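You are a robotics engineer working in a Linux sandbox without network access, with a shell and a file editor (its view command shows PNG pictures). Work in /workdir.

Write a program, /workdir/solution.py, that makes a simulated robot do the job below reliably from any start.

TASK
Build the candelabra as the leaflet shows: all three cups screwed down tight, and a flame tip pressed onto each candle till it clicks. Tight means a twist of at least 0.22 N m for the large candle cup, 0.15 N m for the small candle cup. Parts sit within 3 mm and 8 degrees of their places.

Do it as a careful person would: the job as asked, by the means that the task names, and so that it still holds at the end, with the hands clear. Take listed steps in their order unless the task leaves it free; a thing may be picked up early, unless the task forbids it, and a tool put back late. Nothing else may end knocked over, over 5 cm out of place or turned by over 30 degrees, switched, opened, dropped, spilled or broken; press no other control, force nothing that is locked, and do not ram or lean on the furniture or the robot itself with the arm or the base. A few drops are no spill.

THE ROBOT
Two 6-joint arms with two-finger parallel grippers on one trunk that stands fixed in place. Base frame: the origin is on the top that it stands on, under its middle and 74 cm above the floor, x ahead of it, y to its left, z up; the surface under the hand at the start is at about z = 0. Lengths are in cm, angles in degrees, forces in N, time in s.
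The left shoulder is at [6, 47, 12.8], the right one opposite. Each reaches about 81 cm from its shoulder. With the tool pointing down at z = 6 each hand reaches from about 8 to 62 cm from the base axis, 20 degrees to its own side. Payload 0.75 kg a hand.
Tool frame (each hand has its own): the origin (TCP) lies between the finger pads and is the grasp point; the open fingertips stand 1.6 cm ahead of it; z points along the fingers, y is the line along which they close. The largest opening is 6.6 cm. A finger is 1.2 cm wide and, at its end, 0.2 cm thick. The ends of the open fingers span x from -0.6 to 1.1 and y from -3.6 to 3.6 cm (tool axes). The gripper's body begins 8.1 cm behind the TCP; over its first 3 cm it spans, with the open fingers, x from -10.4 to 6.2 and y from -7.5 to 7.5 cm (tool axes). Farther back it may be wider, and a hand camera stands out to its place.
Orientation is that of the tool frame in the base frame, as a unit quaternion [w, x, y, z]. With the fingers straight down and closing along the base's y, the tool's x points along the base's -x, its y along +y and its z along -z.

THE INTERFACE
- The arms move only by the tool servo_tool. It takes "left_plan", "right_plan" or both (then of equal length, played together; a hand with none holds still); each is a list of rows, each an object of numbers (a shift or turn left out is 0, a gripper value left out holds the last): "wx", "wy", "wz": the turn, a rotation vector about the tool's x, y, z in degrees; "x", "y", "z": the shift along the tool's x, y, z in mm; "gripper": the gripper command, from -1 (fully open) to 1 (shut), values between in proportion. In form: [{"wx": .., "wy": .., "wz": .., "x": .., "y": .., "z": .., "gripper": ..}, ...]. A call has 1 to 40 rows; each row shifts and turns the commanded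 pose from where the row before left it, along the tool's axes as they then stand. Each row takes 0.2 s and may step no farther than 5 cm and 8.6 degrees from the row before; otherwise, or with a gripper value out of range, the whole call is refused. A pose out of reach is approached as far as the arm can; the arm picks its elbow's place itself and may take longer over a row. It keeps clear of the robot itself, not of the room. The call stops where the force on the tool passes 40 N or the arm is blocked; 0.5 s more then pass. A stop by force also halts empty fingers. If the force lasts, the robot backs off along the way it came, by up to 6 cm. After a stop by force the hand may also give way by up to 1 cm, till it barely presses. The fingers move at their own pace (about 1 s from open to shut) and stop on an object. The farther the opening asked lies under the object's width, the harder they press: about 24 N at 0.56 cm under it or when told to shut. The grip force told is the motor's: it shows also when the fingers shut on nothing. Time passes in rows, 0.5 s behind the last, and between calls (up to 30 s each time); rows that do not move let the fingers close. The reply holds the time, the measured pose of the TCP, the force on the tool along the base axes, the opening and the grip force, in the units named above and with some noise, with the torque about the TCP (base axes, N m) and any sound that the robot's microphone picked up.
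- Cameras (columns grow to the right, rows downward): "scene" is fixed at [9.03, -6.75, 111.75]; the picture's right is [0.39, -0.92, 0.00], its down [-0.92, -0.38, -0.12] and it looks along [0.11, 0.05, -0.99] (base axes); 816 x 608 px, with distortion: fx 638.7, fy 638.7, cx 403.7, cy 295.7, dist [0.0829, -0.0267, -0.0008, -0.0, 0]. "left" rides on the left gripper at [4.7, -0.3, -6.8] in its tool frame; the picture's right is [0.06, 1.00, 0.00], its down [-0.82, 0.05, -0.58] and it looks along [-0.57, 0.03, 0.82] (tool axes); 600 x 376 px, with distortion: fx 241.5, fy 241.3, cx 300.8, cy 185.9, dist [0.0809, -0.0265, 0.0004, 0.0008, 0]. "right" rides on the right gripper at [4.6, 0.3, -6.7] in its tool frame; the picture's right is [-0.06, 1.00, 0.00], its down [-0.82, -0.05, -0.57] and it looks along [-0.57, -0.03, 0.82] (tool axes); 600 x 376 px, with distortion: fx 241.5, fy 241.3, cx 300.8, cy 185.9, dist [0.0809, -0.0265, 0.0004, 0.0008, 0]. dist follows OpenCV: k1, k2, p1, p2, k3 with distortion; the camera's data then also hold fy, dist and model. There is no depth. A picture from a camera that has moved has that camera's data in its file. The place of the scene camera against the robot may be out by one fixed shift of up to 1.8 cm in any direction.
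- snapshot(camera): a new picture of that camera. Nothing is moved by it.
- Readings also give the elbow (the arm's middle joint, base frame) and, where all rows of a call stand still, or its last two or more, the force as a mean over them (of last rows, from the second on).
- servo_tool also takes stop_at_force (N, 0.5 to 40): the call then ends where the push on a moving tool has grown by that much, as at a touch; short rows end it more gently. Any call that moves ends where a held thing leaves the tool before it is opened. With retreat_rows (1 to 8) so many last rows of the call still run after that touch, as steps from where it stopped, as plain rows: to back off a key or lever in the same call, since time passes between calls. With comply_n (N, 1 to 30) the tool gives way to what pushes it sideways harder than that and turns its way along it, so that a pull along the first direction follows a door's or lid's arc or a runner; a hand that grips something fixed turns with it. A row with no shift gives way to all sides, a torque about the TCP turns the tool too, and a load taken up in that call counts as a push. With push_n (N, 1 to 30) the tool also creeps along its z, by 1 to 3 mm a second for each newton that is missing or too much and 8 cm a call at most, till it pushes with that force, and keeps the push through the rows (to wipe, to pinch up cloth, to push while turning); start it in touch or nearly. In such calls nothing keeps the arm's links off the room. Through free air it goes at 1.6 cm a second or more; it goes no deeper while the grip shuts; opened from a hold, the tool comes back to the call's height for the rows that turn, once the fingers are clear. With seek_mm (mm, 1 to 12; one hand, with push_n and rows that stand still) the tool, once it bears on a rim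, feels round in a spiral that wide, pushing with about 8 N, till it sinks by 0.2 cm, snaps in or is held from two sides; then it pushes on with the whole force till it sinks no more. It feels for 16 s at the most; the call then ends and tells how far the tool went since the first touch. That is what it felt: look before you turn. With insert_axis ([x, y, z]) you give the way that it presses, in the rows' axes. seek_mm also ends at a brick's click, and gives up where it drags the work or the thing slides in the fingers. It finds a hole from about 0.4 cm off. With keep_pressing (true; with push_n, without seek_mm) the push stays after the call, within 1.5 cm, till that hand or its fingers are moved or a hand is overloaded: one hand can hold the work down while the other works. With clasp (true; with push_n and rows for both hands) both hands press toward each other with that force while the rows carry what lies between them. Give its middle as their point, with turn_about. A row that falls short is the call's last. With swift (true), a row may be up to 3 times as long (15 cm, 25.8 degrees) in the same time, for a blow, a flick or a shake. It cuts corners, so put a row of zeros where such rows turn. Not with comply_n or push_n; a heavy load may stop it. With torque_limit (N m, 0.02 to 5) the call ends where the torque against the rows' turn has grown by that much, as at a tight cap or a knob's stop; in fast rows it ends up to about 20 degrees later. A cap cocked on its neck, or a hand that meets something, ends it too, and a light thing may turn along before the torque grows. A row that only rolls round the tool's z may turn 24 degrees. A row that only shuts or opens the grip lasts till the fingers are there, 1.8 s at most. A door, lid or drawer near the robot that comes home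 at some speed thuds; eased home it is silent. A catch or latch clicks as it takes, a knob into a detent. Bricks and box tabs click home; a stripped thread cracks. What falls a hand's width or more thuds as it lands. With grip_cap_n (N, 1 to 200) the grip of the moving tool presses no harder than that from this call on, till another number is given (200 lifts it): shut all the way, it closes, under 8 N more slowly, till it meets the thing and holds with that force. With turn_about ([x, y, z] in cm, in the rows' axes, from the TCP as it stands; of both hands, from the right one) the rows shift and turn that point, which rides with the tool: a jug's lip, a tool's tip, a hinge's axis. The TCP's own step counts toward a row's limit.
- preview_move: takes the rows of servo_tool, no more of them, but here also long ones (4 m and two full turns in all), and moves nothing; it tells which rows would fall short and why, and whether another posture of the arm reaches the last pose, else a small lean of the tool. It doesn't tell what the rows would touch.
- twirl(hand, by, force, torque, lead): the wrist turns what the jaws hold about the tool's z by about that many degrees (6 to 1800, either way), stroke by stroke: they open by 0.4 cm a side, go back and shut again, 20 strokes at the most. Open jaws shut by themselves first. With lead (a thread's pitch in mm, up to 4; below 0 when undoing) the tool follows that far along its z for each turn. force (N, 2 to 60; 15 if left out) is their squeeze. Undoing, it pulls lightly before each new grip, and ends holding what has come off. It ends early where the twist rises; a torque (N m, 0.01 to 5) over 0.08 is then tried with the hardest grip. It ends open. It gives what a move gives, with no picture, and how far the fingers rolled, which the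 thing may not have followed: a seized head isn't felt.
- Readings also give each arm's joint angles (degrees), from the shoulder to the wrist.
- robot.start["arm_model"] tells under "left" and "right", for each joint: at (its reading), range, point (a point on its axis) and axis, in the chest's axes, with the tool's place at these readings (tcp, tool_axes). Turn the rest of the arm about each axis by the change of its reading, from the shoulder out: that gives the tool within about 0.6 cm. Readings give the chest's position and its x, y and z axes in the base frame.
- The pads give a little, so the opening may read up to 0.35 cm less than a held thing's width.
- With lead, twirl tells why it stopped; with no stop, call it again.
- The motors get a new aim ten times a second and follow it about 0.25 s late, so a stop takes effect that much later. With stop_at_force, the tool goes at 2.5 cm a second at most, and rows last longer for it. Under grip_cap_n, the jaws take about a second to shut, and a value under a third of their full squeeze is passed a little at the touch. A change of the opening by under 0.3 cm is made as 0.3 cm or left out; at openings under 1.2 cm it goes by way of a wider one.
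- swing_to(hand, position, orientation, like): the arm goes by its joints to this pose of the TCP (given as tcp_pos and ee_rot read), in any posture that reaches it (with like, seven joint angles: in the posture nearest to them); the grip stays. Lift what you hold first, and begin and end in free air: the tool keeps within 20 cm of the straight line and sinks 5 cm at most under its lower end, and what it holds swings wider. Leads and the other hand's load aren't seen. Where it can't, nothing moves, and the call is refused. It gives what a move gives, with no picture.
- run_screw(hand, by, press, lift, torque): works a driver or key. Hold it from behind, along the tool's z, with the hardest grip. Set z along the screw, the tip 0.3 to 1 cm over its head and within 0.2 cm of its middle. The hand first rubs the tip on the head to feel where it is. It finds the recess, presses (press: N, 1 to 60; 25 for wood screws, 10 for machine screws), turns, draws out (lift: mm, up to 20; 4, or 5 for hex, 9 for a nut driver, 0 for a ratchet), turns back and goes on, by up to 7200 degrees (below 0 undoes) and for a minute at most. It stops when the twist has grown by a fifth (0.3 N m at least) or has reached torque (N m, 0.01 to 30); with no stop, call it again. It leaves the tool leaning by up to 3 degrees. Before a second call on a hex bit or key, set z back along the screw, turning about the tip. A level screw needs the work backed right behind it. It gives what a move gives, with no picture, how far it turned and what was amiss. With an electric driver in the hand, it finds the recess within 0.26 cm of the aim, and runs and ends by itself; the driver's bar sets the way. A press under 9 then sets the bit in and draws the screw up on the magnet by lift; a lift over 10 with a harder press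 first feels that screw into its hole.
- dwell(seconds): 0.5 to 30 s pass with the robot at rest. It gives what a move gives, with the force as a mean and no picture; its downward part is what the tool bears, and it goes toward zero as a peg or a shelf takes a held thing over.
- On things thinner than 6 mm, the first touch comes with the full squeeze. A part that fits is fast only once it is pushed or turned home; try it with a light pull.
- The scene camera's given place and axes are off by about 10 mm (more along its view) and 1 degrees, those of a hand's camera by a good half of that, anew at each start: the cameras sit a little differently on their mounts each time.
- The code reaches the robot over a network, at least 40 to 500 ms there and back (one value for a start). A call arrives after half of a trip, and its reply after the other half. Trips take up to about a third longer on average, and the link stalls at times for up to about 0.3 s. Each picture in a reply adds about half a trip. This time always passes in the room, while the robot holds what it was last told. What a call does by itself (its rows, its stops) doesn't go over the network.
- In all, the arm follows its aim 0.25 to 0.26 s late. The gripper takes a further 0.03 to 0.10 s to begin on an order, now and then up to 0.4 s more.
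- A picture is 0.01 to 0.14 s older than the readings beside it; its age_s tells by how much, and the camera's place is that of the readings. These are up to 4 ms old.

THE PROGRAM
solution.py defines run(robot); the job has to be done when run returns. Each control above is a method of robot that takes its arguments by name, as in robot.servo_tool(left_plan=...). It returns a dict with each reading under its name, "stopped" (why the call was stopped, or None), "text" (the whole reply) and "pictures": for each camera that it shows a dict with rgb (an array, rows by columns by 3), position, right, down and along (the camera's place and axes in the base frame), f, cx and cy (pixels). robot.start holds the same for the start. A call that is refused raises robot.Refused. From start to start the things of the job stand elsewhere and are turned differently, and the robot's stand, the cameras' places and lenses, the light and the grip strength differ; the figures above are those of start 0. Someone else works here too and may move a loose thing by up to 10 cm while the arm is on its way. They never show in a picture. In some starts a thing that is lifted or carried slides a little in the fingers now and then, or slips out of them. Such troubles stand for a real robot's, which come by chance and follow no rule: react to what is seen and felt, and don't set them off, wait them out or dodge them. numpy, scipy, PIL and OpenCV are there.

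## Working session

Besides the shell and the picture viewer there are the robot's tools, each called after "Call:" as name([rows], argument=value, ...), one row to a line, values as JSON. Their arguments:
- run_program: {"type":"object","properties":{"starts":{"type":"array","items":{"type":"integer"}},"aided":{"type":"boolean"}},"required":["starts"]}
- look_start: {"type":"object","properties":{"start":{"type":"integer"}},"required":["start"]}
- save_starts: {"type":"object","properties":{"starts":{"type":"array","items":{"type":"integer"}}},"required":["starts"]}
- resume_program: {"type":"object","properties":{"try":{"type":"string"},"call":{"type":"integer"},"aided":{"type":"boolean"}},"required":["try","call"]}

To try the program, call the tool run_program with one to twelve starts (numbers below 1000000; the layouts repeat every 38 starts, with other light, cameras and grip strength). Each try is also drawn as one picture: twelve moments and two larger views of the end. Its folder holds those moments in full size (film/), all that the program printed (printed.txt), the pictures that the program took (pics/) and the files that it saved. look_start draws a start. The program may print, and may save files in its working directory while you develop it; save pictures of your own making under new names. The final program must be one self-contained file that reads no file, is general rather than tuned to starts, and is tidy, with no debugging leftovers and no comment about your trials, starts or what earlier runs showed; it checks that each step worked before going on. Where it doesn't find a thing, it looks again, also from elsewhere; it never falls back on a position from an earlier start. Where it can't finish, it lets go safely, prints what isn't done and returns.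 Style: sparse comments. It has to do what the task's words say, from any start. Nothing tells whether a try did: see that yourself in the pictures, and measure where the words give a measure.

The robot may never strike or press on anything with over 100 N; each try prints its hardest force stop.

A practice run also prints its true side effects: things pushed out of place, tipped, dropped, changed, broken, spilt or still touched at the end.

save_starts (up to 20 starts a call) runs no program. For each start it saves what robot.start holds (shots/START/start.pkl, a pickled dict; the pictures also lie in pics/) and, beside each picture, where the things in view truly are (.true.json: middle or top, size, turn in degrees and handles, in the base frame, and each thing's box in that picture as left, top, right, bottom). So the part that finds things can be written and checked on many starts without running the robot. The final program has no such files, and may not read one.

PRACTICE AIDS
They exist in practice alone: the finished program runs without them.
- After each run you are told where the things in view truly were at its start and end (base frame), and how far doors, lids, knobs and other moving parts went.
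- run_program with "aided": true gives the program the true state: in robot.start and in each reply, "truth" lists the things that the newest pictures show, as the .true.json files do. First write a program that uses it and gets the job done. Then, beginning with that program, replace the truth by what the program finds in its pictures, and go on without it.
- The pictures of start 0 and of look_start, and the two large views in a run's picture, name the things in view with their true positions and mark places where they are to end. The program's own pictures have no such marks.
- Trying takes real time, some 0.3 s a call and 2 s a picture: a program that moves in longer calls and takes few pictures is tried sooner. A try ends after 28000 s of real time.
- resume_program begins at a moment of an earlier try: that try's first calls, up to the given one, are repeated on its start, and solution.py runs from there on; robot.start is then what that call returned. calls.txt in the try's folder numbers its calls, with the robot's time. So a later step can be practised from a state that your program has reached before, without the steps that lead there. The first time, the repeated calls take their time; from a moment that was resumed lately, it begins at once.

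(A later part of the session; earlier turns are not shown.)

```bash
cd /workdir; cat src/e_arm.py src/f_plan.py
```

```text
# ---------------------------------------------------------------- the arms

AXES = (Z, Y, Y, Z, Y, Z)
LINKS = [shift(v) for v in (0, 0, (6, 0, 30), (0, 0, 30), 0, 0)]
HAND = shift((0, 0, 20))
LIMITS = np.array([[-175, -104, 2, -175, -105, -175], [175, 70, 178, 175, 126, 175]])
FRICTION = np.array([0.35, 0.8, 0.6, 0.4, 0.3, 0.6])
SWAYS = 1.8 * unit(corners(*[range(-2, 3)] * 3))


class Trouble(Exception):
    """A step did not work out."""


def forward(q, count=6):
    T = np.eye(4)
    for link, axis, angle in zip(LINKS[:count], AXES, q):
        T = T @ link @ turn(axis * angle)
    return T @ HAND if count == 6 else T


def backward(T):
    """Joint angles, with the wrist bent either way, for a tool pose seen from the shoulder."""
    (x, y, z), upper = (T[:3, 3] - 20 * T[:3, 2]).tolist(), math.hypot(6, 30)
    bend = (x * x + y * y + z * z - upper ** 2 - 900) / (60 * upper)
    if abs(bend) > 1:
        return []
    bend, lean, swing = math.acos(bend), math.atan2(6, 30), math.atan2(y, x)
    rise = math.atan2(math.hypot(x, y), z) - math.atan2(30 * math.sin(bend), upper + 30 * math.cos(bend))
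    c, s, u, v = math.cos(swing), math.sin(swing), math.cos(rise + bend), math.sin(rise + bend)
    M = (np.array([[c * u, s * u, -v], [-s, c, 0], [c * v, s * v, u]]) @ T[:3, :3]).tolist()
    wrist = math.atan2(M[1][2], M[0][2]), math.atan2(math.hypot(M[0][2], M[1][2]), M[2][2]), math.atan2(M[2][1], -M[2][0])
    *q, a, b, c = map(math.degrees, (swing, rise - lean, bend + lean, *wrist))
    return [np.array([*q, a, b, c]), np.array([*q, wrap(a + 180), -b, wrap(c + 180)])]


def nearest(options, q):
    return min(options, key=lambda other: abs(other - q).sum(), default=None)


class Link:
    """The line to the robot, with its latest readings."""

    def __init__(self, robot):
        self.robot, self.readings, self.clicks = robot, robot.start, 0

    def call(self, name, **arguments):
        try:
            reply = getattr(self.robot, name)(**arguments)
        except self.robot.Refused as refusal:
            raise Trouble(f'{name} was refused: {refusal}') from refusal
        if 'left_tcp_pos' in reply:
            self.readings = reply
        self.clicks += any(sound in str(reply.get('heard')) for sound in ('click', 'snap'))
        return reply


class Arm:
    """One arm. 'Read' poses are the robot's own; all others are corrected by the calibration."""

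    def __init__(self, link, name, side):
        self.link, self.name, self.side = link, name, side
        self.shoulder = shift((6, 47 * side, 12.8))
        self.base = Var(self.shoulder, (0.5, 0.3, 0.1), 0.5)
        self.offsets = [Var(np.eye(4), 0, 2 * axis) for axis in AXES]
        self.mount = Var(inv(self.read) @ told_pose(link.readings['pictures'][name]), 0.6, 0.3)
        self.correction = np.zeros(6)
        self.held = self.hold = self.table = self.last_sight = None
        self.way_out = []
        self.radius = 51  # Farther out than this the shoulder can hold the foot, but not raise it.
        self.forget_aim()

    @property
    def read(self):
        w, x, y, z = self.link.readings[self.name + '_ee_rot']
        T = shift(self.link.readings[self.name + '_tcp_pos'])
        T[:3, :3] = Rotation.from_quat([x, y, z, w]).as_matrix()
        return T

    @property
    def joints(self):
        mirror = -self.side
        return np.delete(self.link.readings[self.name + '_joint angles'], 2) * [mirror, 1, 1, mirror, 1, mirror]

    @property
    def opening(self):
        return self.link.readings[self.name + '_gripper_width']

    @property
    def torque(self):
        return self.link.readings[self.name + '_wrist_torque'][2]

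    @property
    def pose(self):
        return resolve(self.chain())[0]

    @property
    def laden(self):
        return self.held is not None and self.held.kind == 'foot'

    def span(self, point):
        return norm(point[:2] - self.shoulder[:2, 3])

    def chain(self):
        q, links = self.joints, [self.base]
        for link, axis, angle, offset in zip(LINKS, AXES, q, self.offsets):
            links += [link @ turn(axis * angle), offset]
        return links + [HAND @ inv(self.shoulder @ forward(q)) @ self.read]

    def calibration(self):
        return [self.base, self.mount, *self.offsets]

    def adopt_calibration(self):
        self.correction = np.array([twist(offset.T)[3:] @ axis for offset, axis in zip(self.offsets, AXES)])

    def frame(self, q, count=6):
        return self.base.T @ forward(q + self.correction, count)

    def solutions(self, T, margin=4):
        options = [q - self.correction for q in backward(inv(self.base.T) @ T)]
        return [q for q in options if q[2] > 20 and np.minimum(q - LIMITS[0], LIMITS[1] - q).min() > margin]

    def posture(self, T, like):
        q = nearest(self.solutions(T, 1), like)
        if q is None or abs(q - like).max() > 70:
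            raise Trouble(f'the {self.name} arm does not reach that far')
        return q

    def lead(self, q):
        """The motors' aim that holds the joints at q against the weight."""
        return q - [0, 0.025 * np.hypot(*forward(q, 4)[:2, 3]), 0.55, 0, 0, 0] - self.laden * np.array([0, 1.2, 1, 0, 1, 0])

    def forget_aim(self):
        self.aim = self.shoulder @ forward(self.lead(self.joints))

    def play(self, aims, **options):
        """Sends the motors' aim through these read poses. False if the robot stopped short."""
        steps = [twist(inv(A) @ B) * [10, 10, 10, 1, 1, 1] for A, B in zip([self.aim] + aims, aims)]
        rows = [dict(zip(('x', 'y', 'z', 'wx', 'wy', 'wz'), map(float, step))) for step in steps]
        for k in range(0, len(rows), 40):
            reply = self.link.call('servo_tool', **{self.name + '_plan': rows[k:k + 40]}, **options)
            if reply['stopped']:
                self.forget_aim()
                if 'left the tool' in reply['stopped']:
                    raise Trouble(f'the {self.name} hand lost its load')
                return False
        self.aim = aims[-1]
        return True

    def travel(self, goal):
        """Moves the joints straight to goal. False if they came to rest elsewhere."""
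        q, lead = self.lead(self.joints), self.lead(goal)
        if q[4] * goal[4] < 0:
            self.swing(lead)
            return abs(self.joints - goal).max() < 8
        tracked = nearest(backward(inv(self.shoulder) @ self.aim), q)
        if tracked is not None and abs(tracked - q).max() < 5:
            q = q + np.clip(tracked - q, -FRICTION, FRICTION)
        self.aim = self.shoulder @ forward(q)
        dense = [forward(q + (lead - q) * t) for t in np.linspace(0, 1, 9)]
        pace = max(max(norm(d[:3]) / 4, norm(d[3:]) / 7.5) for d in (twist(inv(A) @ B) for A, B in zip(dense, dense[1:])))
        count = int((3 if self.laden else 1) * max(8 * pace, abs(lead - q).max() / 10)) + 1
        shares = np.r_[0.35, np.arange(1, count), count - 0.35, count, count] / count
        if not self.play([self.shoulder @ forward(q + (lead - q) * t) for t in shares]):
            self.radius -= 4 * self.laden
            raise Trouble('the arm met something on its way')
        note('travel', self, goal)
        return abs(self.joints - goal).max() < 8

    def swing(self, q):
        T = self.shoulder @ forward(q)
        like = np.insert(q * [-self.side, 1, 1, -self.side, 1, -self.side], 2, 0)
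        orientation = np.roll(Rotation.from_matrix(T[:3, :3]).as_quat(), 1)
        self.link.call('swing_to', hand=self.name, position=T[:3, 3].tolist(), orientation=orientation.tolist(), like=like.tolist())
        self.aim = T
        note('travel', self, q, 1)

    def push(self, shift_by, turn_by=np.zeros(3), pace=2.0, **options):
        """Shifts and turns the aim by so much, in base axes."""
        q = self.joints
        back = (self.shoulder @ forward(q) @ inv(self.frame(q)))[:3, :3]
        goal = placed(turn(back @ turn_by) @ self.aim, self.aim[:3, 3] + back @ shift_by)
        count = int(max(norm(shift_by) / pace, norm(turn_by) / 7)) + 1
        return self.play([blend(self.aim, goal, (k + 1) / count) for k in range(count)], **options)

    def error(self, goal, point=np.zeros(3)):
        """The shift that a point in tool axes still has to make, and the tool's turn, in base axes."""
        now = self.pose
        return apply(goal, point) - apply(now, point), twist(goal @ inv(now))[3:]

    def slide(self, goal, within=0.3, pace=2.0):
        """Goes straight to a pose nearby."""
        for _ in range(4):
            gap, angle = self.error(goal)
            if norm(gap) > 12 or norm(angle) > 30:
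                raise Trouble('the hand is not where it should be')
            if norm(gap) < within and norm(angle) < 1:
                return
            if not self.push(gap, angle, pace):
                raise Trouble('the hand met something')

    def sway(self, goal, way, point):
        """A turn per cm of approach that keeps every joint moving, so that none sticks and lags."""
        centre = shift(apply(goal, point))
        moves = [np.eye(4), shift(-way)] + [centre @ turn(axis) @ inv(centre) for axis in (X, Y, Z)]
        postures = [nearest(self.solutions(M @ goal, -20), self.joints) for M in moves]
        if any(q is None for q in postures):
            return np.zeros(3)
        rates = np.array(postures[1:]) - postures[0]
        return SWAYS[abs(rates[0] + SWAYS @ rates[1:])[:, :5].min(1).argmax()]

    def creep(self, goal, way, distances, point=np.zeros(3), free=0.0, give=0.3, sway=np.zeros(3), leak=0.0):
        """Closes in on goal along a way, in steps that keep a point of the tool on its line.

        Nearer than free, it stops where the tool falls behind by give. Returns the distance left.
        """
        due = self.error(goal, point)[0] @ way
        for count, distance in enumerate(distances):
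            gap, angle = self.error(goal, point)
            left, gain = gap @ way, 0.8 if count < 3 else 0.55
            if due <= free and left - due > give:
                return left
            ahead = due - distance + (left - due) * (gain if due > free else leak)
            angle = 0.5 * gain * (angle + sway * due) + sway * (distance - due)
            swing = np.cross(np.radians(angle), self.pose[:3, :3] @ point)
            if not self.push(gain * (gap - left * way) + ahead * way - swing, angle, 0.5):
                raise Trouble('the hand met something')
            note('creep', self, goal, point, way, distance)
            due = distance
        return self.error(goal, point)[0] @ way

    def feel(self, goal, point):
        """Shoves a point of the tool, which bears on a rim, about goal until it sinks in."""
        start = self.error(goal, point)[0][2]
        for _ in range(8):
            gap, angle = self.error(goal, point)
            note('creep', self, goal, point, -Z, 9)
            if gap[2] > start + 0.2:
                return
            swing = np.cross(np.radians(0.2 * angle), self.pose[:3, :3] @ point)
            self.push(0.15 * unit(gap * [1, 1, 0]) - swing, 0.2 * angle, 0.05)

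    def rock(self, point, lean):
        """Rocks the tool once round, about a point in its axes."""
        pivot = shift(apply(self.aim, point))
        self.play([pivot @ turn(v) @ inv(pivot) @ self.aim for v in [*ring(lean, 0, 0.8 * lean), lean * X, 0 * X]])

    def press(self, way, force, rows=2, **options):
        """Lets the robot push along a way with this force."""
        axis = (way @ self.pose[:3, :3]).tolist()
        reply = self.link.call('servo_tool', **{self.name + '_plan': [{}] * rows}, push_n=force, insert_axis=axis, **options)
        self.forget_aim()
        return reply

    def roll(self, angle, pace, sink=0.0, **options):
        """Turns the last joint alone, by pace a row."""
        shares = np.linspace(0, 1, int(abs(angle) / pace) + 2)[1:]
        return self.play([self.aim @ turn(Z * angle * t) @ shift(Z * sink * t) for t in shares], **options)

    def grip(self, opening, force=200):
        if abs(opening - self.opening) < 0.1:
            return
        plan = [{'gripper': float(np.clip(1 - 2 * opening / WIDEST, -1, 1))}]
        self.link.call('servo_tool', **{self.name + '_plan': plan}, grip_cap_n=force)

    def look(self):
        """A new picture, and the chain to the hand as it stood then."""
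        picture = self.link.call('snapshot', camera=self.name)['pictures'][self.name]
        hand = self.chain() + [Var(np.eye(4), 0.08, 0.15)]
        sight = Sight(picture, hand + [self.mount], [Body(fingers(self.opening), hand, 0.06)])
        sight.arm, sight.hand, self.last_sight = self, hand, sight
        return sight

    def imagine(self, T, blockers=()):
        """The camera's view if the tool stood at T."""
        view = copy.copy(self.last_sight)
        view.chain = [T, self.mount]
        view.bodies = [Body(fingers(self.opening), [T], 0.2), *blockers]
        if self.held:
            view.bodies.append(Body(SHAPES[self.held.kind], [T, self.hold], 0.2))
        return view

    def body(self):
        return Body(fingers(self.opening) + HOUSING, self.chain(), 0.15)

    def bodies(self):
        forearm = Body(turned(Hull(corners(*FOREARM[0]))), [self.frame(self.joints, 3)], 0.15)
        return [self.body(), forearm] + ([Body(SHAPES[self.held.kind], [self.pose, self.hold], 0)] if self.held else [])

    def holds(self, part):
        return abs(self.opening - GRIPS[part.style].width) < 0.5

    def hold_links(self, swing):
        grip = shift(GRIPS[self.held.style].point)
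        point = shift((self.hold @ grip)[:3, 3])
        spin = {'hub': 3 * Z, 'arm': (0, swing / 2, 3), 'bend': (swing + 3, 2, 0)}.get(self.held.style, 0)
        return [Var(point, 0.3, (1, swing, 1)), Var(inv(point) @ self.hold @ grip, 0, spin), inv(grip)]

    def load(self):
        return apply(self.hold, CLOUDS[self.held.kind]) if self.held else None

    def cloud(self):
        forearm = np.vstack([ring(4, z, 2.5) for z in np.arange(-4, 33, 2.5)])
        points = np.vstack([apply(T, hull.cloud) for hull, T in self.body().shapes])
        if self.held:
            points = np.vstack([points, self.load()])
        return thinned(np.vstack([apply(self.pose, points), apply(self.frame(self.joints, 3), forearm)]), 0.8)


def told_pose(picture):
    u, _, v = np.linalg.svd(np.column_stack([picture['right'], picture['down'], picture['along']]))
    T = shift(picture['position'])
    T[:3, :3] = u @ v
    return T
# ---------------------------------------------------------------- keeping clear of things

def box_distance(points, boxes):
    """The least distance from some boxes to points given as three rows, below zero inside."""
    beyond = np.maximum(boxes[:, :, :1] - points, points - boxes[:, :, 1:])
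    return (np.sqrt((np.maximum(beyond, 0) ** 2).sum(1)) + np.minimum(beyond.max(1), 0)).min(initial=99)


def seen_from(T, points):
    return T[:3, :3].T @ (points - T[:3, 3:])


class Blocked(Trouble):
    """There is no way to a posture."""


class Space:
    """Tells how much room an arm has among some points, and finds ways through them."""

    def __init__(self, arm, points, opening=None, load=None):
        self.arm, self.points, self.tall = arm, points.T.copy(), points[points[:, 2] > 8].T.copy()
        self.fingers = fingers(arm.opening if opening is None else opening)
        self.extremes = np.vstack([apply(T, hull.points) for hull, T in self.fingers + HOUSING])
        if load is not None:
            self.fingers = self.fingers + [(Hull(load[ConvexHull(load).vertices][::3]), np.eye(4))]
            self.extremes = np.vstack([self.extremes, self.fingers[-1][0].points])
        self.span = max(10, norm(load, axis=1).max() + 4) if load is not None else 10

    def gaps(self, T):
        """Room round the fingers with their load, and round the gripper's housing."""
        near = self.points.compress(((self.points - apply(T, -9 * Z)[:, None]) ** 2).sum(0) < (self.span + 12) ** 2, 1)
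        near = seen_from(T, near)
        front = near.compress((abs(near) < self.span).all(0), 1)
        heights = apply(T, self.extremes)[:, 2]
        low = self.extremes[:, 2] > -3
        return (min(heights[low].min(), *(hull.distance(front - F[:3, 3:]) for hull, F in self.fingers)),
                min(heights[~low].min(), box_distance(near, BOXES)))

    def forearm_gap(self, q):
        T = self.arm.frame(q, 3)
        return min(box_distance(seen_from(T, self.tall), FOREARM), apply(T, 30 * Z)[2] - 4)

    def room(self, q):
        return min(*self.gaps(self.arm.frame(q)), self.forearm_gap(q))

    def open_between(self, a, b, margin, ends):
        """Whether a straight move has the margin; round the ends it may be as tight as they are."""
        sweep = abs(b - a) @ [1.0, 1.0, 0.9, 0.3, 0.4, 0.2] + 1e-6
        t = 0
        while True:
            q = a + (b - a) * min(t, 1)
            need = min(margin, *(tight - 0.2 + 0.05 * norm(q - end) for end, tight in ends))
            spare = self.room(q) - need
            if spare < 0 or t >= 1:
                return spare >= 0
            t += np.clip(spare, 1.0, 4.0) / sweep

    def route(self, goal):
        """Joint positions that lead to goal, with as wide a margin as can be had."""
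        for margin in (2.0, 1.2, 0.6):
            path = self.search(self.arm.joints, goal, margin)
            if path:
                return path
        raise Blocked(f'the {self.arm.name} arm finds no free way')

    def search(self, start, goal, margin):
        ends = [(q, self.room(q)) for q in (start, goal)]

        def leg(a, b):
            stops = [a, *wrist_crossing(a, b), b]
            return stops[1:] if all(self.open_between(p, q, margin, ends) for p, q in zip(stops, stops[1:])) else None

        direct = leg(start, goal)
        if direct:
            return direct
        for hoist in np.outer((6, 12, 18), [0, 0, -1, 0, 1, 0]) if self.arm.laden else []:
            stops = [start, start + hoist, goal + hoist, goal]
            if all(map(leg, stops, stops[1:])):
                return stops[1:]
        dice = np.random.default_rng(0)
        trees = [[(start, [start])], [(goal, [goal])]]
        for attempt in range(400):
            grown, other = trees[attempt % 2], trees[1 - attempt % 2]
            q, trail = grown[dice.integers(len(grown)) if attempt > 20 else 0]
            if dice.random() < 0.25:
                T = shift(dice.uniform(0, 14) * Z) @ self.arm.frame(q) @ shift(-dice.uniform(0, 8) * Z)
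                new = nearest(self.arm.solutions(T), q)
                if new is None:
                    continue
            else:
                new = q + (other[0][0] - q) * dice.uniform(0, 0.6) + dice.normal(size=6) * [12, 8, 8, 10, 10, 10]
                new = new - np.array([0, 22, 4, 0, 0, 0]) * dice.random()
                new = np.clip(new, LIMITS[0] + [0, 0, 25, 5, 5, 5], LIMITS[1] - 8)
            if abs(new[4]) < 12 or self.room(new) < margin or not leg(q, new):
                continue
            grown.append((new, trail + [new]))
            for q, rest in sorted(other, key=lambda node: norm(node[0] - new))[:3]:
                if leg(new, q):
                    stops = (trail + [new] + rest[::-1])[::-1 if attempt % 2 else 1]
                    path, i = [], 0
                    while i < len(stops) - 1:
                        j = next((j for j in range(len(stops) - 1, i + 1, -1) if leg(stops[i], stops[j])), i + 1)
                        path, i = path + wrist_crossing(stops[i], stops[j]) + [stops[j]], j
                    return path
        return None


def wrist_crossing(a, b):
    """Two stops that take the wrist through straight by its middle joint alone."""
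    if a[4] * b[4] >= 0:
        return []
    middle = a + (b - a) * a[4] / (a[4] - b[4])
    return [np.r_[middle[:4], np.sign(q[4]) * 9, middle[5]] for q in (a, b)]


def strain(q):
    """How ill a posture suits fine work: stretched, wrist near straight, or near a joint's end."""
    spare = np.minimum(q - LIMITS[0], LIMITS[1] - q)
    return (max(0, 60 - q[2]) / 20) ** 2 + (max(0, 28 - abs(q[4])) / 8) ** 2 + ((20 - spare).clip(0) ** 2).sum() / 200
```

```bash
cd /workdir; cat src/i_grasp.py src/j_skills.py
```

```text
# ---------------------------------------------------------------- choosing how to hold a part

# Per style of grip: the point between the pads, the width there, how far the fingertips pass it, their best tilt from
# the axis there, the headings that they may tilt to, and that axis. A candle arm can also be moved about by its bend.
Grip = collections.namedtuple('Grip', 'point width depth tilt headings axes', defaults=[range(0, 360, 15), np.eye(4)])
GRIPS = {'foot': Grip(17 * Z, 0.78, 0.9, 30), 'vase': Grip(2.5 * Z, 3.76, 0.7, 45), 'bead': Grip(1.05 * Z, 3.2, 0.5, 30),
         'hub': Grip(1.6 * Z, 5.4, 0.7, 30), 'upper column': Grip(3.3 * Z, 2.1, 0.7, 30),
         'large pan': Grip(0.78 * Z, 5.8, 0.4, 20), 'small pan': Grip(0.78 * Z, 4.6, 0.4, 20),
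         'large cup': Grip(2.4 * Z, 3.3, 0.8, 0), 'small cup': Grip(2.4 * Z, 2.7, 0.8, 0),
         'candle': Grip(3.9 * Z, 2.0, 0.6, 25), 'flame': Grip(1.1 * Z, 1.5, 0.6, 20),
         'arm': Grip(STUD * X + 4.69 * Z, 1.8, 0.4, 60, [*range(64, 125, 15), *range(-124, -63, 15)]),
         'bend': Grip(4.05 * X + 2.95 * Z, 0.76, 0.3, 80, (90, -90), turn(90 * Y))}
TILTS = (0, 15, 25, 35, 45, 55, 65, 80)
SPINS = [turn(Z * angle) for angle in range(0, 360, 15)]
STANDOFF = 6
# Balls round the robot's stands, from which it keeps its hands out: middle and radius.
GUARDS = np.array([(6, 47, 4.8, 12), (6, -47, 4.8, 12), (0, 0, 4.8, 8)])


@functools.cache
def grasp(style, heading, tilt, roll):
    """The tool's pose in the part's frame."""
    point, width, depth, _, _, axes = GRIPS[style]
    pad = np.array([0.3 * (tilt > 0), 0, 1.6 - (depth if tilt < 40 else min(depth, max(0.3, width / 2 - 0.5)))])
    if tilt > 125 and not point[0]:
        point, pad = Z * min(point[2] + 0.7 * depth, CLOUDS[style][:, 2].max() - 0.15), np.array([0.85 if roll else -0.2, 0, 1.6])
    return shift(point) @ axes @ pointing(heading, tilt, roll) @ shift(-pad)


def gape(style, extra=None):
    return min(WIDEST, GRIPS[style].width + (extra or (1.4 if style == 'arm' else 2.2)))


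class Seat:
    """Where a part may go: poses that are all equally good, and from how high it has to come down to them."""

    def __init__(self, poses, rise=3.0, fall=0.0, tilts=TILTS, headings=None, grips=None, styles=GRIPS):
        self.poses, self.rise, self.fall = poses, rise, fall
        self.tilts, self.headings, self.grips, self.styles = tilts, headings, grips, styles


class Plan:
    def __init__(self, cost, chooser, grip, pick, pose, put, fall):
        self.cost, self.arm, self.style = cost, chooser.arm, chooser.style
        self.grip, self.pick, self.pose, self.put, self.fall = grip, pick, pose, put, fall


class Chooser:
    """Finds the best way for one arm to take a part and bring it to a seat."""

    def __init__(self, arm, kind, style, points, failed):
        self.arm, self.kind, self.style, self.failed, self.memory = arm, kind, style, failed, {}
        self.open = Space(arm, points, gape(style))
        self.narrow = Space(arm, points, gape(style, 1.0))
        self.itself = Space(arm, CLOUDS[kind] + 50 * Z, gape(style))

    def recall(self, method, T, *more, guess=None):
        """A method's answer for a pose, worked out once; or, till then, the guess if one is given."""
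        key = (method.__name__, *more, (T.round(2) + 0.0).tobytes())
        if key not in self.memory and guess is None:
            self.memory[key] = method(T, *more)
        return self.memory.get(key, guess)

    def posture(self, T, rise):
        """The strain and the joints for a tool pose, with room to draw back and to rise."""
        options = []
        for q in self.arm.solutions(T) if T[2, 2] < 0.1 else []:
            near = [nearest(self.arm.solutions(P), q) for P in (T @ shift(-STANDOFF * Z), shift(rise * Z) @ T)]
            if all(p is not None and p[4] * q[4] > 0 and abs(p - q).max() < 45 for p in near):
                leverage = (self.kind == 'foot') * (max(0, 95 - q[2]) / 15) ** 2
                options.append((max(map(strain, near + [q])) + 3 * (q[4] < 0) + (q[3] / 100) ** 2 + leverage, q))
        return min(options, key=first, default=(np.inf, None))

    def crowding(self, space, poses, q):
        least = np.full(2, 9.0)
        for T in poses:
            least = np.minimum(least, space.gaps(T))
            if least[0] < 0.12 or least[1] < 0.6:
                return np.inf
        if space.forearm_gap(q) < 1.5:
            return np.inf
        intrusion = (GUARDS[:, 3] - norm(apply(poses[0], space.extremes)[:, None] - GUARDS[:, :3], axis=2)).max()
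        return 0.4 / (least[0] + 0.3) + 1.5 / (least[1] + 0.3) + 4 * max(0, intrusion)

    def fits(self, grip):
        return all(min(self.itself.gaps(shift(50 * Z) @ grip @ shift(-d * Z))) > 0.15 for d in (0, 1.5, 3))

    def taking(self, T):
        poses = [T @ shift(-d * Z) for d in (0, 2, 4, STANDOFF)] + [shift(4 * Z) @ T]
        repeats = sum(norm(twist(inv(T) @ F) * [10, 10, 10, 1, 1, 1]) < 45 for F in self.failed)
        return 3 * repeats + self.crowding(self.open, poses, self.recall(self.posture, T, 4)[1])

    def putting(self, T, rise, most):
        """The crowding on the way down, and how far the part has to be left to slide by itself."""
        q = self.recall(self.posture, T, rise)[1]
        for fall in np.arange(most % 1, most + 0.1, 1.0):
            low = shift(fall * Z) @ T
            poses = [low @ shift(-d * Z) for d in (0, 2, 4)] + [shift(h * Z) @ T for h in np.arange(fall + 2, rise, 2.5)]
            cost = self.crowding(self.narrow, poses, q)
            if cost < np.inf:
                return cost + 0.6 * fall, fall
        return np.inf, 0

    def best(self, pose, seat, limit=25.0):
        """The best plan from where the part lies; where the seat names grips, it is in the hand already."""
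        rise, grips, pairs, style = seat.rise, seat.grips, [], GRIPS[self.style]
        for tilt, grip in grips or [(tilt, grasp(self.style, heading, tilt, roll)) for tilt in seat.tilts
                                    for heading in seat.headings or style.headings for roll in (0, 180)]:
            goals = [goal for goal in seat.poses
                     if self.recall(self.putting, goal @ grip, rise, seat.fall, guess=(0, 0))[0] < limit
                     and self.recall(self.posture, goal @ grip, rise, guess=(0, 0))[0] < limit]
            if goals and self.recall(self.taking, pose @ grip, guess=0) < limit:
                skew = ((min(tilt, 180 - tilt) - style.tilt) / 25) ** 2 + 3 * (self.style != self.kind)
                cost = 0 if grips else 0.6 * self.recall(self.posture, pose @ grip, 4)[0] + skew
                pairs += [(cost + self.recall(self.posture, goal @ grip, rise)[0], grip, goal) for goal in goals if cost < limit]
        plan = None
        for cost, grip, goal in sorted(pairs, key=first):
            if cost + 0.5 > limit:
                break
            if not grips and self.recall(self.putting, goal @ grip, rise, seat.fall, guess=(0, 0))[0] < limit:
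                cost += self.recall(self.taking, pose @ grip) if self.recall(self.fits, grip) else np.inf
            if cost < limit:
                pick, put = self.recall(self.posture, pose @ grip, 4)[1], self.recall(self.posture, goal @ grip, rise)[1]
                extra, fall = self.recall(self.putting, goal @ grip, rise, seat.fall)
                if self.kind == 'foot' and self.arm.span(pose[:3, 3]) > self.arm.radius:
                    extra += 3 * max(0, (self.arm.joints if grips else pick)[1] - put[1])
                if cost + extra < limit:
                    limit = cost + extra
                    plan = Plan(limit, self, grip, pick, goal, put, fall)
        return plan
# ---------------------------------------------------------------- looking at, taking and holding parts

VIEWS = [pointing(heading, tilt, roll) @ shift(-far * Z) for heading in range(0, 360, 20) for tilt in (0, 15, 30, 45, 60, 75)
         for roll in (0, 60, 120, -120, -60) for far in (6, 10, 15, 21)]
WAIST = 12
SLIDES = corners(np.linspace(-0.8, 0.8, 41), [0], np.linspace(-0.8, 0.8, 41)).reshape(41, 41, 3)


def level(T):
    """The link that carries the candelabra at its waist, set upright on the table."""
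    return shift((*T[:2, 3], WAIST)) @ turn(Z * bearing(T[:, 0]))


class Hands(Bench):
    def vantage(self, arm, patch, avoid=(), unlike=None, margin=2.0, slant=55):
        """A posture with a clear, slanting view of some points, and with another bearing than the eye unlike."""
        point, space = patch.mean(0), self.space(arm, *avoid)
        blockers = [part.body(0) for part in self.near(point, 10)] + self.other(arm).bodies()
        options, best = [], (np.inf, None)
        for T in shift(point) @ VIEWS:
            ray = (T @ arm.mount.T)[:3, 3] - point
            cost = ((between(ray, Z) - slant) / 15) ** 2 + norm(ray) / 4
            if unlike is not None:
                cost += 6 * np.cos(np.radians(bearing(ray) - bearing(unlike - point))) ** 2
            options += [(cost + strain(q) + 3 * (q[4] < 0) + abs(q - arm.joints).sum() / 100, T, q) for q in arm.solutions(T)]
        for cost, T, q in sorted(options, key=first):
            if cost > best[0]:
                break
            if space.room(q) > margin:
                best = min(best, (cost + 12 * (1 - arm.imagine(T, blockers).sees(patch).mean()), q), key=first)
        if best[1] is None:
            raise Trouble(f'the {arm.name} hand finds no place to look from')
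        return best[1]

    def resight(self, arm, part, steady=True):
        """Looks at a part before taking it. Returns its pose as this arm will meet it."""
        sight, before, expected = self.look(arm), part.pose, part.centre
        if part in self.work:
            self.gauge(arm, [sight], expected)
            return part.pose
        part.lay(before, steady)
        with spreads(sight.hand[-1:], 2):
            score = settle(part, [sight], CLOSE, self.near(expected, 8, part))
        note('resight', part.kind, score, sight, part)
        if score < 0.45:
            self.parts.remove(part)
            raise Trouble(f'the {part.kind} is not where it was')
        felt = resolve(sight.hand[:-1])[0] @ inv(resolve(sight.hand)[0]) @ part.pose
        part.ground()
        if norm(part.centre - expected) > 1.2:
            raise Trouble(f'the {part.kind} has moved')
        return felt

    def take(self, plan, part):
        arm = plan.arm
        self.focus, part.style = part.centre, plan.style
        self.rest(self.other(arm))
        arm.grip(WIDEST)
        self.go(arm, arm.posture(part.pose @ plan.grip @ shift(-STANDOFF * Z), plan.pick))
        arm.way_out = [arm.pose]
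        for distances in ((4.5, 3), (2, 1.2, 0.6, 0.2, 0, 0, 0)):
            goal = self.resight(arm, part) @ plan.grip
            arm.grip(gape(plan.style))
            left = arm.creep(goal, goal[:3, 2], distances, Z, free=0, give=0.8)
        self.failed.append(goal)
        note('reached', left, arm.error(goal))
        if left > 0.5:
            raise Trouble(f'the fingers do not get round the {part.kind}')
        arm.grip(0)
        if not arm.holds(part):
            raise Trouble(f'the fingers missed the {part.kind}')
        arm.held, arm.hold, arm.way_out = part, shift(left * Z) @ inv(plan.grip), []
        self.failed.pop()

    def lift(self, arm):
        arm.creep(shift(4 * Z) @ arm.pose, Z, (3.7, 3.3, 2.7, 1.5, 0))
        self.check_hold(arm)

    def check_hold(self, arm, sight=None):
        """Measures how the part sits in the fingers; it may have slid, or swung about their line of closing."""
        sight, shapes, axes, fits = sight or self.look(arm), SHAPES[arm.held.kind], arm.pose[:3, :3], []
        body = Body(shapes, sight.hand + [arm.hold])
        slides = sight.showing([body]).scan(body, SLIDES @ axes.T, 4) @ axes
        trials = [(slide, 1, CLOSE[4:], 0.05 * norm(slide)) for slide in [0 * Z, *slides]]
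        trials += [(0 * Z, swing, (25, 20, 16) + CLOSE, doubt) for swing, doubt in ((1, 0.04), (20, 0.06))]
        for slide, swing, reaches, doubt in trials:
            links = arm.hold_links(swing)
            links[0].T = links[0].T @ shift(slide)
            view = sight.showing([Body(shapes, sight.hand + links)])
            fits.append((Fit([view], reaches).score() - doubt, resolve(links)[0]))
            note('hold', arm, fits[-1][0], view, twist(inv(links[0].prior) @ links[0].T), swing)
        score, arm.hold = max(fits, key=first)
        if not arm.holds(arm.held) or score < 0.3:
            raise Trouble(f'the {arm.held.kind} slipped in the fingers')

    def viewpoints(self, arm, hover, point):
        """Two tool poses near hover from which the camera sees a point past the part that it holds."""
        space, patch, options = self.space(arm), point + ring(0.7, 0, 0.8), []
        for offset in np.vstack([ring(2, 0, 1.5), ring(3.5, 0.5, 2.3), ring(5, 1, 2.6)]):
            T = shift(offset) @ hover
            view, q = arm.imagine(T), nearest(arm.solutions(T), arm.joints)
            if q is not None and abs(q - arm.joints).max() < 40 and min(space.gaps(T)) > 0.7:
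                seen = view.sees(patch) & view.inside(view.project(patch), 25)
                options.append((seen.mean() - 0.03 * norm(offset) - 0.1 * strain(q), T, point - view.pose[:3, 3]))
        pairs = [(a[0] + b[0] + min(between(a[2], b[2]), 25) / 25, a[1], b[1]) for a, b in itertools.combinations(options, 2)]
        for _, A, B in sorted(pairs, key=first)[::-1]:
            if all(min(space.gaps(blend(P, Q, t))) > 0.6 for P, Q in ((hover, A), (A, B), (B, hover)) for t in (0.33, 0.67)):
                return A, B
        return [hover]

    def gauge(self, arm, sights, point, doubtful=None):
        """Fits the work, and the part held, to some sights, as this arm meets them. Tells how well each part shows."""
        work = {part: part.body() for part in self.standing() if part in self.work}
        links, views = arm.hold_links(1) if arm.held else [], []
        footing = self.work[0].chain[0]
        footing.prior = level(footing.T)
        for sight in sights:
            hand, reach = (sight.hand, 3) if sight.arm is arm else (sights[0].hand, 99)
            held = [Body(SHAPES[arm.held.kind], hand + links, reach=reach)] if links else []
            views.append(sight.showing([*work.values(), *held]))
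        with spreads([s.hand[-1] for s in sights], 3), spreads([s.hand[-1] for s in sights if s.arm is arm], 0.03):
            fit = Fit(views, CLOSE)
        note('gauge', arm, fit, views, self.work[0], point, links, work)
        if fit.score(*(work[part] for part in self.near(point, 5, doubtful) if part in work)) < 0.3:
            footing.T = level(self.site)
            raise Trouble('the candelabra is not where it was')
        if links:
            arm.hold = resolve(links)[0]
        self.site = shift(-WAIST * Z) @ level(footing.T)
        return {part: fit.score(body) for part, body in work.items()}

    def locate(self, sights, reach):
        """Finds the candelabra anew after it may have slid by up to reach, and spun."""
        footing = self.work[0].chain[0]

        def skin(parts):
            return [thinned(apply(inv(footing.T) @ part.pose, SKINS[part.kind]), 1.0) for part in parts if part.kind in SKINS]

        def vote(points, moves, known):
            poses = np.array([shift(v) @ level(footing.T) @ turn(Z * angle) for v, angle in moves])
            cloud = np.einsum('nij,mj->nmi', poses[:, :3, :3], np.vstack(points)) + poses[:, None, :3, 3]
            worth = sum(sample(brass_votes(sight, known), sight.project(cloud)).mean(1) for sight in sights)
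            footing.T = poses[(worth - [0.01 * norm(v) + 0.003 * abs(angle) for v, angle in moves]).argmax()]

        column = [ring(5.8, 0.6 - WAIST, 1), ring(3.5, 1.8 - WAIST, 1.5), *skin(self.work[:7])]
        for span, step in ((reach, 1), (0.75, 0.25)):
            vote(column, [(v, 0) for v in corners(*[np.arange(-span, span + 0.1, step)] * 2, [0])], self.loose())
        if len(self.work) > 7:
            vote(skin(self.work[7:]), [(0 * Z, angle) for angle in range(-40, 41, 2)], self.loose() + self.work[:7])
        sights = best_views(sights, footing.T[:3, 3] - 4 * Z, 3) or sights
        self.gauge(sights[0].arm, sights, footing.T[:3, 3])
        if 3 < len(self.work) <= 7:
            footing.T = footing.T @ turn(Z * socket_bearing(self.work[3].pose, sights))
            self.gauge(sights[0].arm, sights, footing.T[:3, 3])

    def overlook(self, arm):
        """Looks at the whole candelabra."""
        hub = self.work[3].pose
        patch = np.vstack([corners((-SOCKET, SOCKET), (-0.3, 0.3), [2.9]), ring(4, -7.5, 6), corners((-8, 8), [0], [7.5])])
        self.go(arm, self.vantage(arm, apply(hub, patch), margin=3.5))
        arm.grip(WIDEST)
        self.locate([self.look(arm)], 3)

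    def lower(self, arm, target, heights, free, give=0.3, leak=0.0):
        """Lowers the held part toward a pose, through these heights over it. Returns the height reached."""
        return arm.creep(target @ inv(arm.hold), -Z, heights, arm.hold[:3, 3], free, give, leak=leak)

    def release(self, arm, back=4.0):
        arm.grip(gape(arm.held.style, 1.0))
        arm.held, arm.way_out = None, []
        goal = arm.pose @ shift(-back * Z)
        arm.creep(goal, -goal[:3, 2], np.linspace(back, 0, 5)[1:])
```

```bash
cd /workdir; cat src/k_fetch.py
```

```text
# ---------------------------------------------------------------- bringing parts within reach, and finding them again

SPOTS = corners(range(10, 46, 2), range(-40, 40, 2), [0])


def laid(kind, spot, attitudes, spins=SPINS):
    """Poses of a part on the table at a spot, in these attitudes."""
    centred = [placed(T, 0) @ shift(-CENTRES[kind]) for T in attitudes]
    return [shift(spot - Z * apply(T, CLOUDS[kind])[:, 2].min()) @ spin @ T for T in centred for spin in spins]


def resting(kind, spot):
    """The ways in which a part may be left at a spot on the table."""
    if kind == 'arm':
        return laid(kind, spot, LYING, SPINS[::2])
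    return laid(kind, spot, [np.eye(4)])


def footprint(site):
    """The table under the finished candelabra."""
    return apply(site, np.vstack([ring(6, 0, 1), ring(3, 0, 1), ring(2.5, 0, 1) + 8 * X, ring(2.5, 0, 1) - 8 * X, 0 * Z]))


def cheapest(choosers, pose, seat, limit=25.0):
    plan = None
    for chooser in choosers:
        if chooser.style in seat.styles:
            plan = chooser.best(pose, seat, plan.cost if plan else limit) or plan
    return plan


class Fetcher(Hands):
    def choosers(self, part):
        points, styles = self.obstacles(part), [part.kind] + ['bend'] * (part.kind == 'arm')
        return [Chooser(arm, part.kind, style, points, self.failed) for style in styles for arm in self.arms]

    def free_spots(self, part, near, count):
        """Open places on the table, spread out, the best first."""
        size, taken = np.ptp(CLOUDS[part.kind][:, 0]) / 2, self.obstacles(part)
        if part.kind != 'foot':
            taken = np.vstack([taken, footprint(self.site)])
        room = cKDTree(taken[:, :2]).query(SPOTS[:, :2])[0] - size
        cost, spots = norm(SPOTS - near, axis=1) / 8 + 12 / room.clip(0.1, 8), []
        for spot in SPOTS[cost.argsort()][:(room > 2.5).sum()]:
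            if all(norm(spot - other) > 6 for other in spots):
                spots.append(spot)
        return spots[:count]

    def relay(self, part, pose, choosers, seat, limit, tried=()):
        """A plan that takes a part from a pose to a new spot, from where it can be taken to its seat."""
        best = None
        for spot in self.free_spots(part, self.site[:3, 3] * [1, 0, 0], 8):
            poses = resting(part.kind, spot)
            if any(norm(spot - old) < 3 for old in tried):
                continue
            for group in [[T] for T in poses] if part.kind == 'arm' else [poses]:
                second = cheapest(choosers, group[0], seat, min(limit, 12))
                opener = second and cheapest(choosers, pose, Seat(group), limit - second.cost)
                if opener:
                    best, limit = opener, opener.cost + second.cost
            if best and limit < 9:
                break
        return best

    def fetch(self, parts, seat):
        """Takes one of these parts in a hand that can bring it to the seat."""
        tried = []
        for _ in range(6):
            options = []
            for part in parts:
                choosers = self.choosers(part)
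                plan = cheapest(choosers, part.pose, seat)
                options.append((plan.cost if plan else 28 + norm(part.centre - self.site[:3, 3]) / 99, plan, part, choosers))
            for cost, plan, part, choosers in sorted(options, key=first):
                awkward = cost > (12 if tried else 8)
                detour = self.relay(part, part.pose, choosers, seat, cost - 3, tried) if awkward else None
                if not (plan or detour):
                    detour = self.upending(part, choosers) or self.shifting(part, choosers, seat)
                if detour or plan:
                    break
            else:
                self.make_room(part)
                continue
            note('plan', part, detour or plan, not detour)
            self.take(detour or plan, part)
            self.lift((detour or plan).arm)
            if not detour:
                return plan
            self.set_down(detour)
            parts, tried = [part], tried + [part.centre * [1, 1, 0]]
        raise Trouble(f'the {part.kind} does not come within reach')

    def upending(self, part, choosers):
        """A plan that lays a part that is upside down on its side; a pan then topples upright."""
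        best, lean = None, 78 if 'pan' in part.kind else 90
        for spot in self.free_spots(part, part.centre * [1, 1, 0], 6) if part.pose[2, 2] < -0.5 and part.kind != 'arm' else []:
            seat = Seat(laid(part.kind, spot, [turn(Y * lean)]), 4, 1, (130, 135, 140), [0])
            for spin in SPINS:
                if plan := cheapest(choosers, part.pose @ spin, seat, best.cost if best else 25):
                    best, plan.grip, plan.pose = plan, spin @ plan.grip, plan.pose @ inv(spin)
        return best

    def shifting(self, part, choosers, seat):
        """A plan that moves a part, lying as it does, to where it can be got further."""
        tilts = TILTS + (90, 100, 115, 125, 140) if part.pose[2, 2] > -0.5 else (150, 165, 180)
        for spot in self.free_spots(part, np.array([28, 0, 0]), 6):
            for T in laid(part.kind, spot, [part.pose], SPINS[::3]):
                plan = cheapest(choosers, part.pose, Seat([T], tilts=tilts))
                if plan and (T[2, 2] < -0.5 or cheapest(choosers, T, seat, 10) or self.relay(part, T, choosers, seat, 12)):
                    return plan
        return None

    def make_room(self, part):
        """Moves the nearest loose thing away from a part that the fingers cannot get round."""
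        self.focus = apply(part.pose, GRIPS[part.kind].point)
        others = self.near(self.focus, GRIPS[part.kind].width / 2 + 7, part, *self.work)
        if not others:
            self.parts.remove(part)
            raise Trouble(f'neither hand can take the {part.kind} to its place')
        self.put_aside(min(others, key=lambda other: norm(other.centre - self.focus)))

    def set_down(self, plan):
        arm, part = plan.arm, plan.arm.held
        self.focus = plan.pose[:3, 3]
        self.go(arm, arm.posture(shift((3 + plan.fall) * Z) @ plan.pose @ inv(arm.hold), plan.put))
        self.check_hold(arm)
        if arm.laden:
            plan.pose = placed(plan.pose, (arm.pose @ arm.hold)[:3, 3] * [1, 1, 0])
        self.lower(arm, shift(plan.fall * Z) @ plan.pose, (2.2, 1.5, 1, 0.6, 0.3, 0.1, -0.1, -0.3), 0.5, 0.25)
        part.lay(placed(plan.pose, [*(arm.pose @ arm.hold)[:2, 3], plan.pose[2, 3]]))
        self.release(arm)
        self.resight(arm, part, False)

    def put_aside(self, part, arm=None):
        """Moves a part, from the table or from this arm's hand, to a free spot."""
        choosers = [c for c in self.choosers(part) if arm is None or (c.arm, c.style) == (arm, part.style)]
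        pose = arm.pose @ arm.hold if arm else part.pose
        spots = self.free_spots(part, pose[:3, 3] * [1, 1, 0], 12)
        for poses in [resting(part.kind, spot) for spot in spots] + [laid(part.kind, spot, [part.pose]) for spot in spots]:
            plan = cheapest(choosers, pose, Seat(poses, 4, 1, grips=arm and [(0, inv(arm.hold))]), 14)
            if plan:
                note('plan', part, plan, 'aside')
                if arm is None:
                    self.take(plan, part)
                    self.lift(plan.arm)
                return self.set_down(plan)
        raise Trouble(f'there is no free spot for the {part.kind}')

    def review(self, sights):
        if self.work and best_views(sights, self.work[0].centre):
            with contextlib.suppress(Trouble):
                self.locate(sights, 11)
        self.revise(sights, True)

    def search(self, kind=None):
        """Looks the table over, from where the trouble was outward, till nothing of this kind is missing."""
        sights = []
        for arm in self.arms[::1 if self.focus[1] > 0 else -1]:
            self.rest(self.other(arm))
            arm.grip(WIDEST)
            space = self.space(arm)
            stations = [q for q in (station(arm, *view) for view in SURVEY) if space.room(q) > 2.5]
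            stations.sort(key=lambda q: -self.prospect(arm.imagine(arm.frame(q))))
            for group in (stations[:3], self.lookouts(arm), stations[3:]):
                for q in group:
                    self.go(arm, q)
                    sights.append(self.look(arm))
                self.review(sights)
                if not any(kind in (None, other) for other in self.missing()):
                    return

    def lookouts(self, arm):
        """Postures that show the table round the foot, where the stations' view is blocked."""
        for point in self.work[0].pose[:3, 3] + ring(9, 1, 10) if self.work else []:
            with contextlib.suppress(Trouble):
                yield self.vantage(arm, point + ring(3.5, 0, 3), margin=6, slant=30)

    def prospect(self, view):
        """How well a view shows the table round the trouble."""
        patch = self.focus * [1, 1, 0] + np.vstack([ring(2, 0, 2), ring(8, 0, 5)])
        return view.sees(patch).mean() / norm(view.pose[:3, 3] - patch.mean(0))
```

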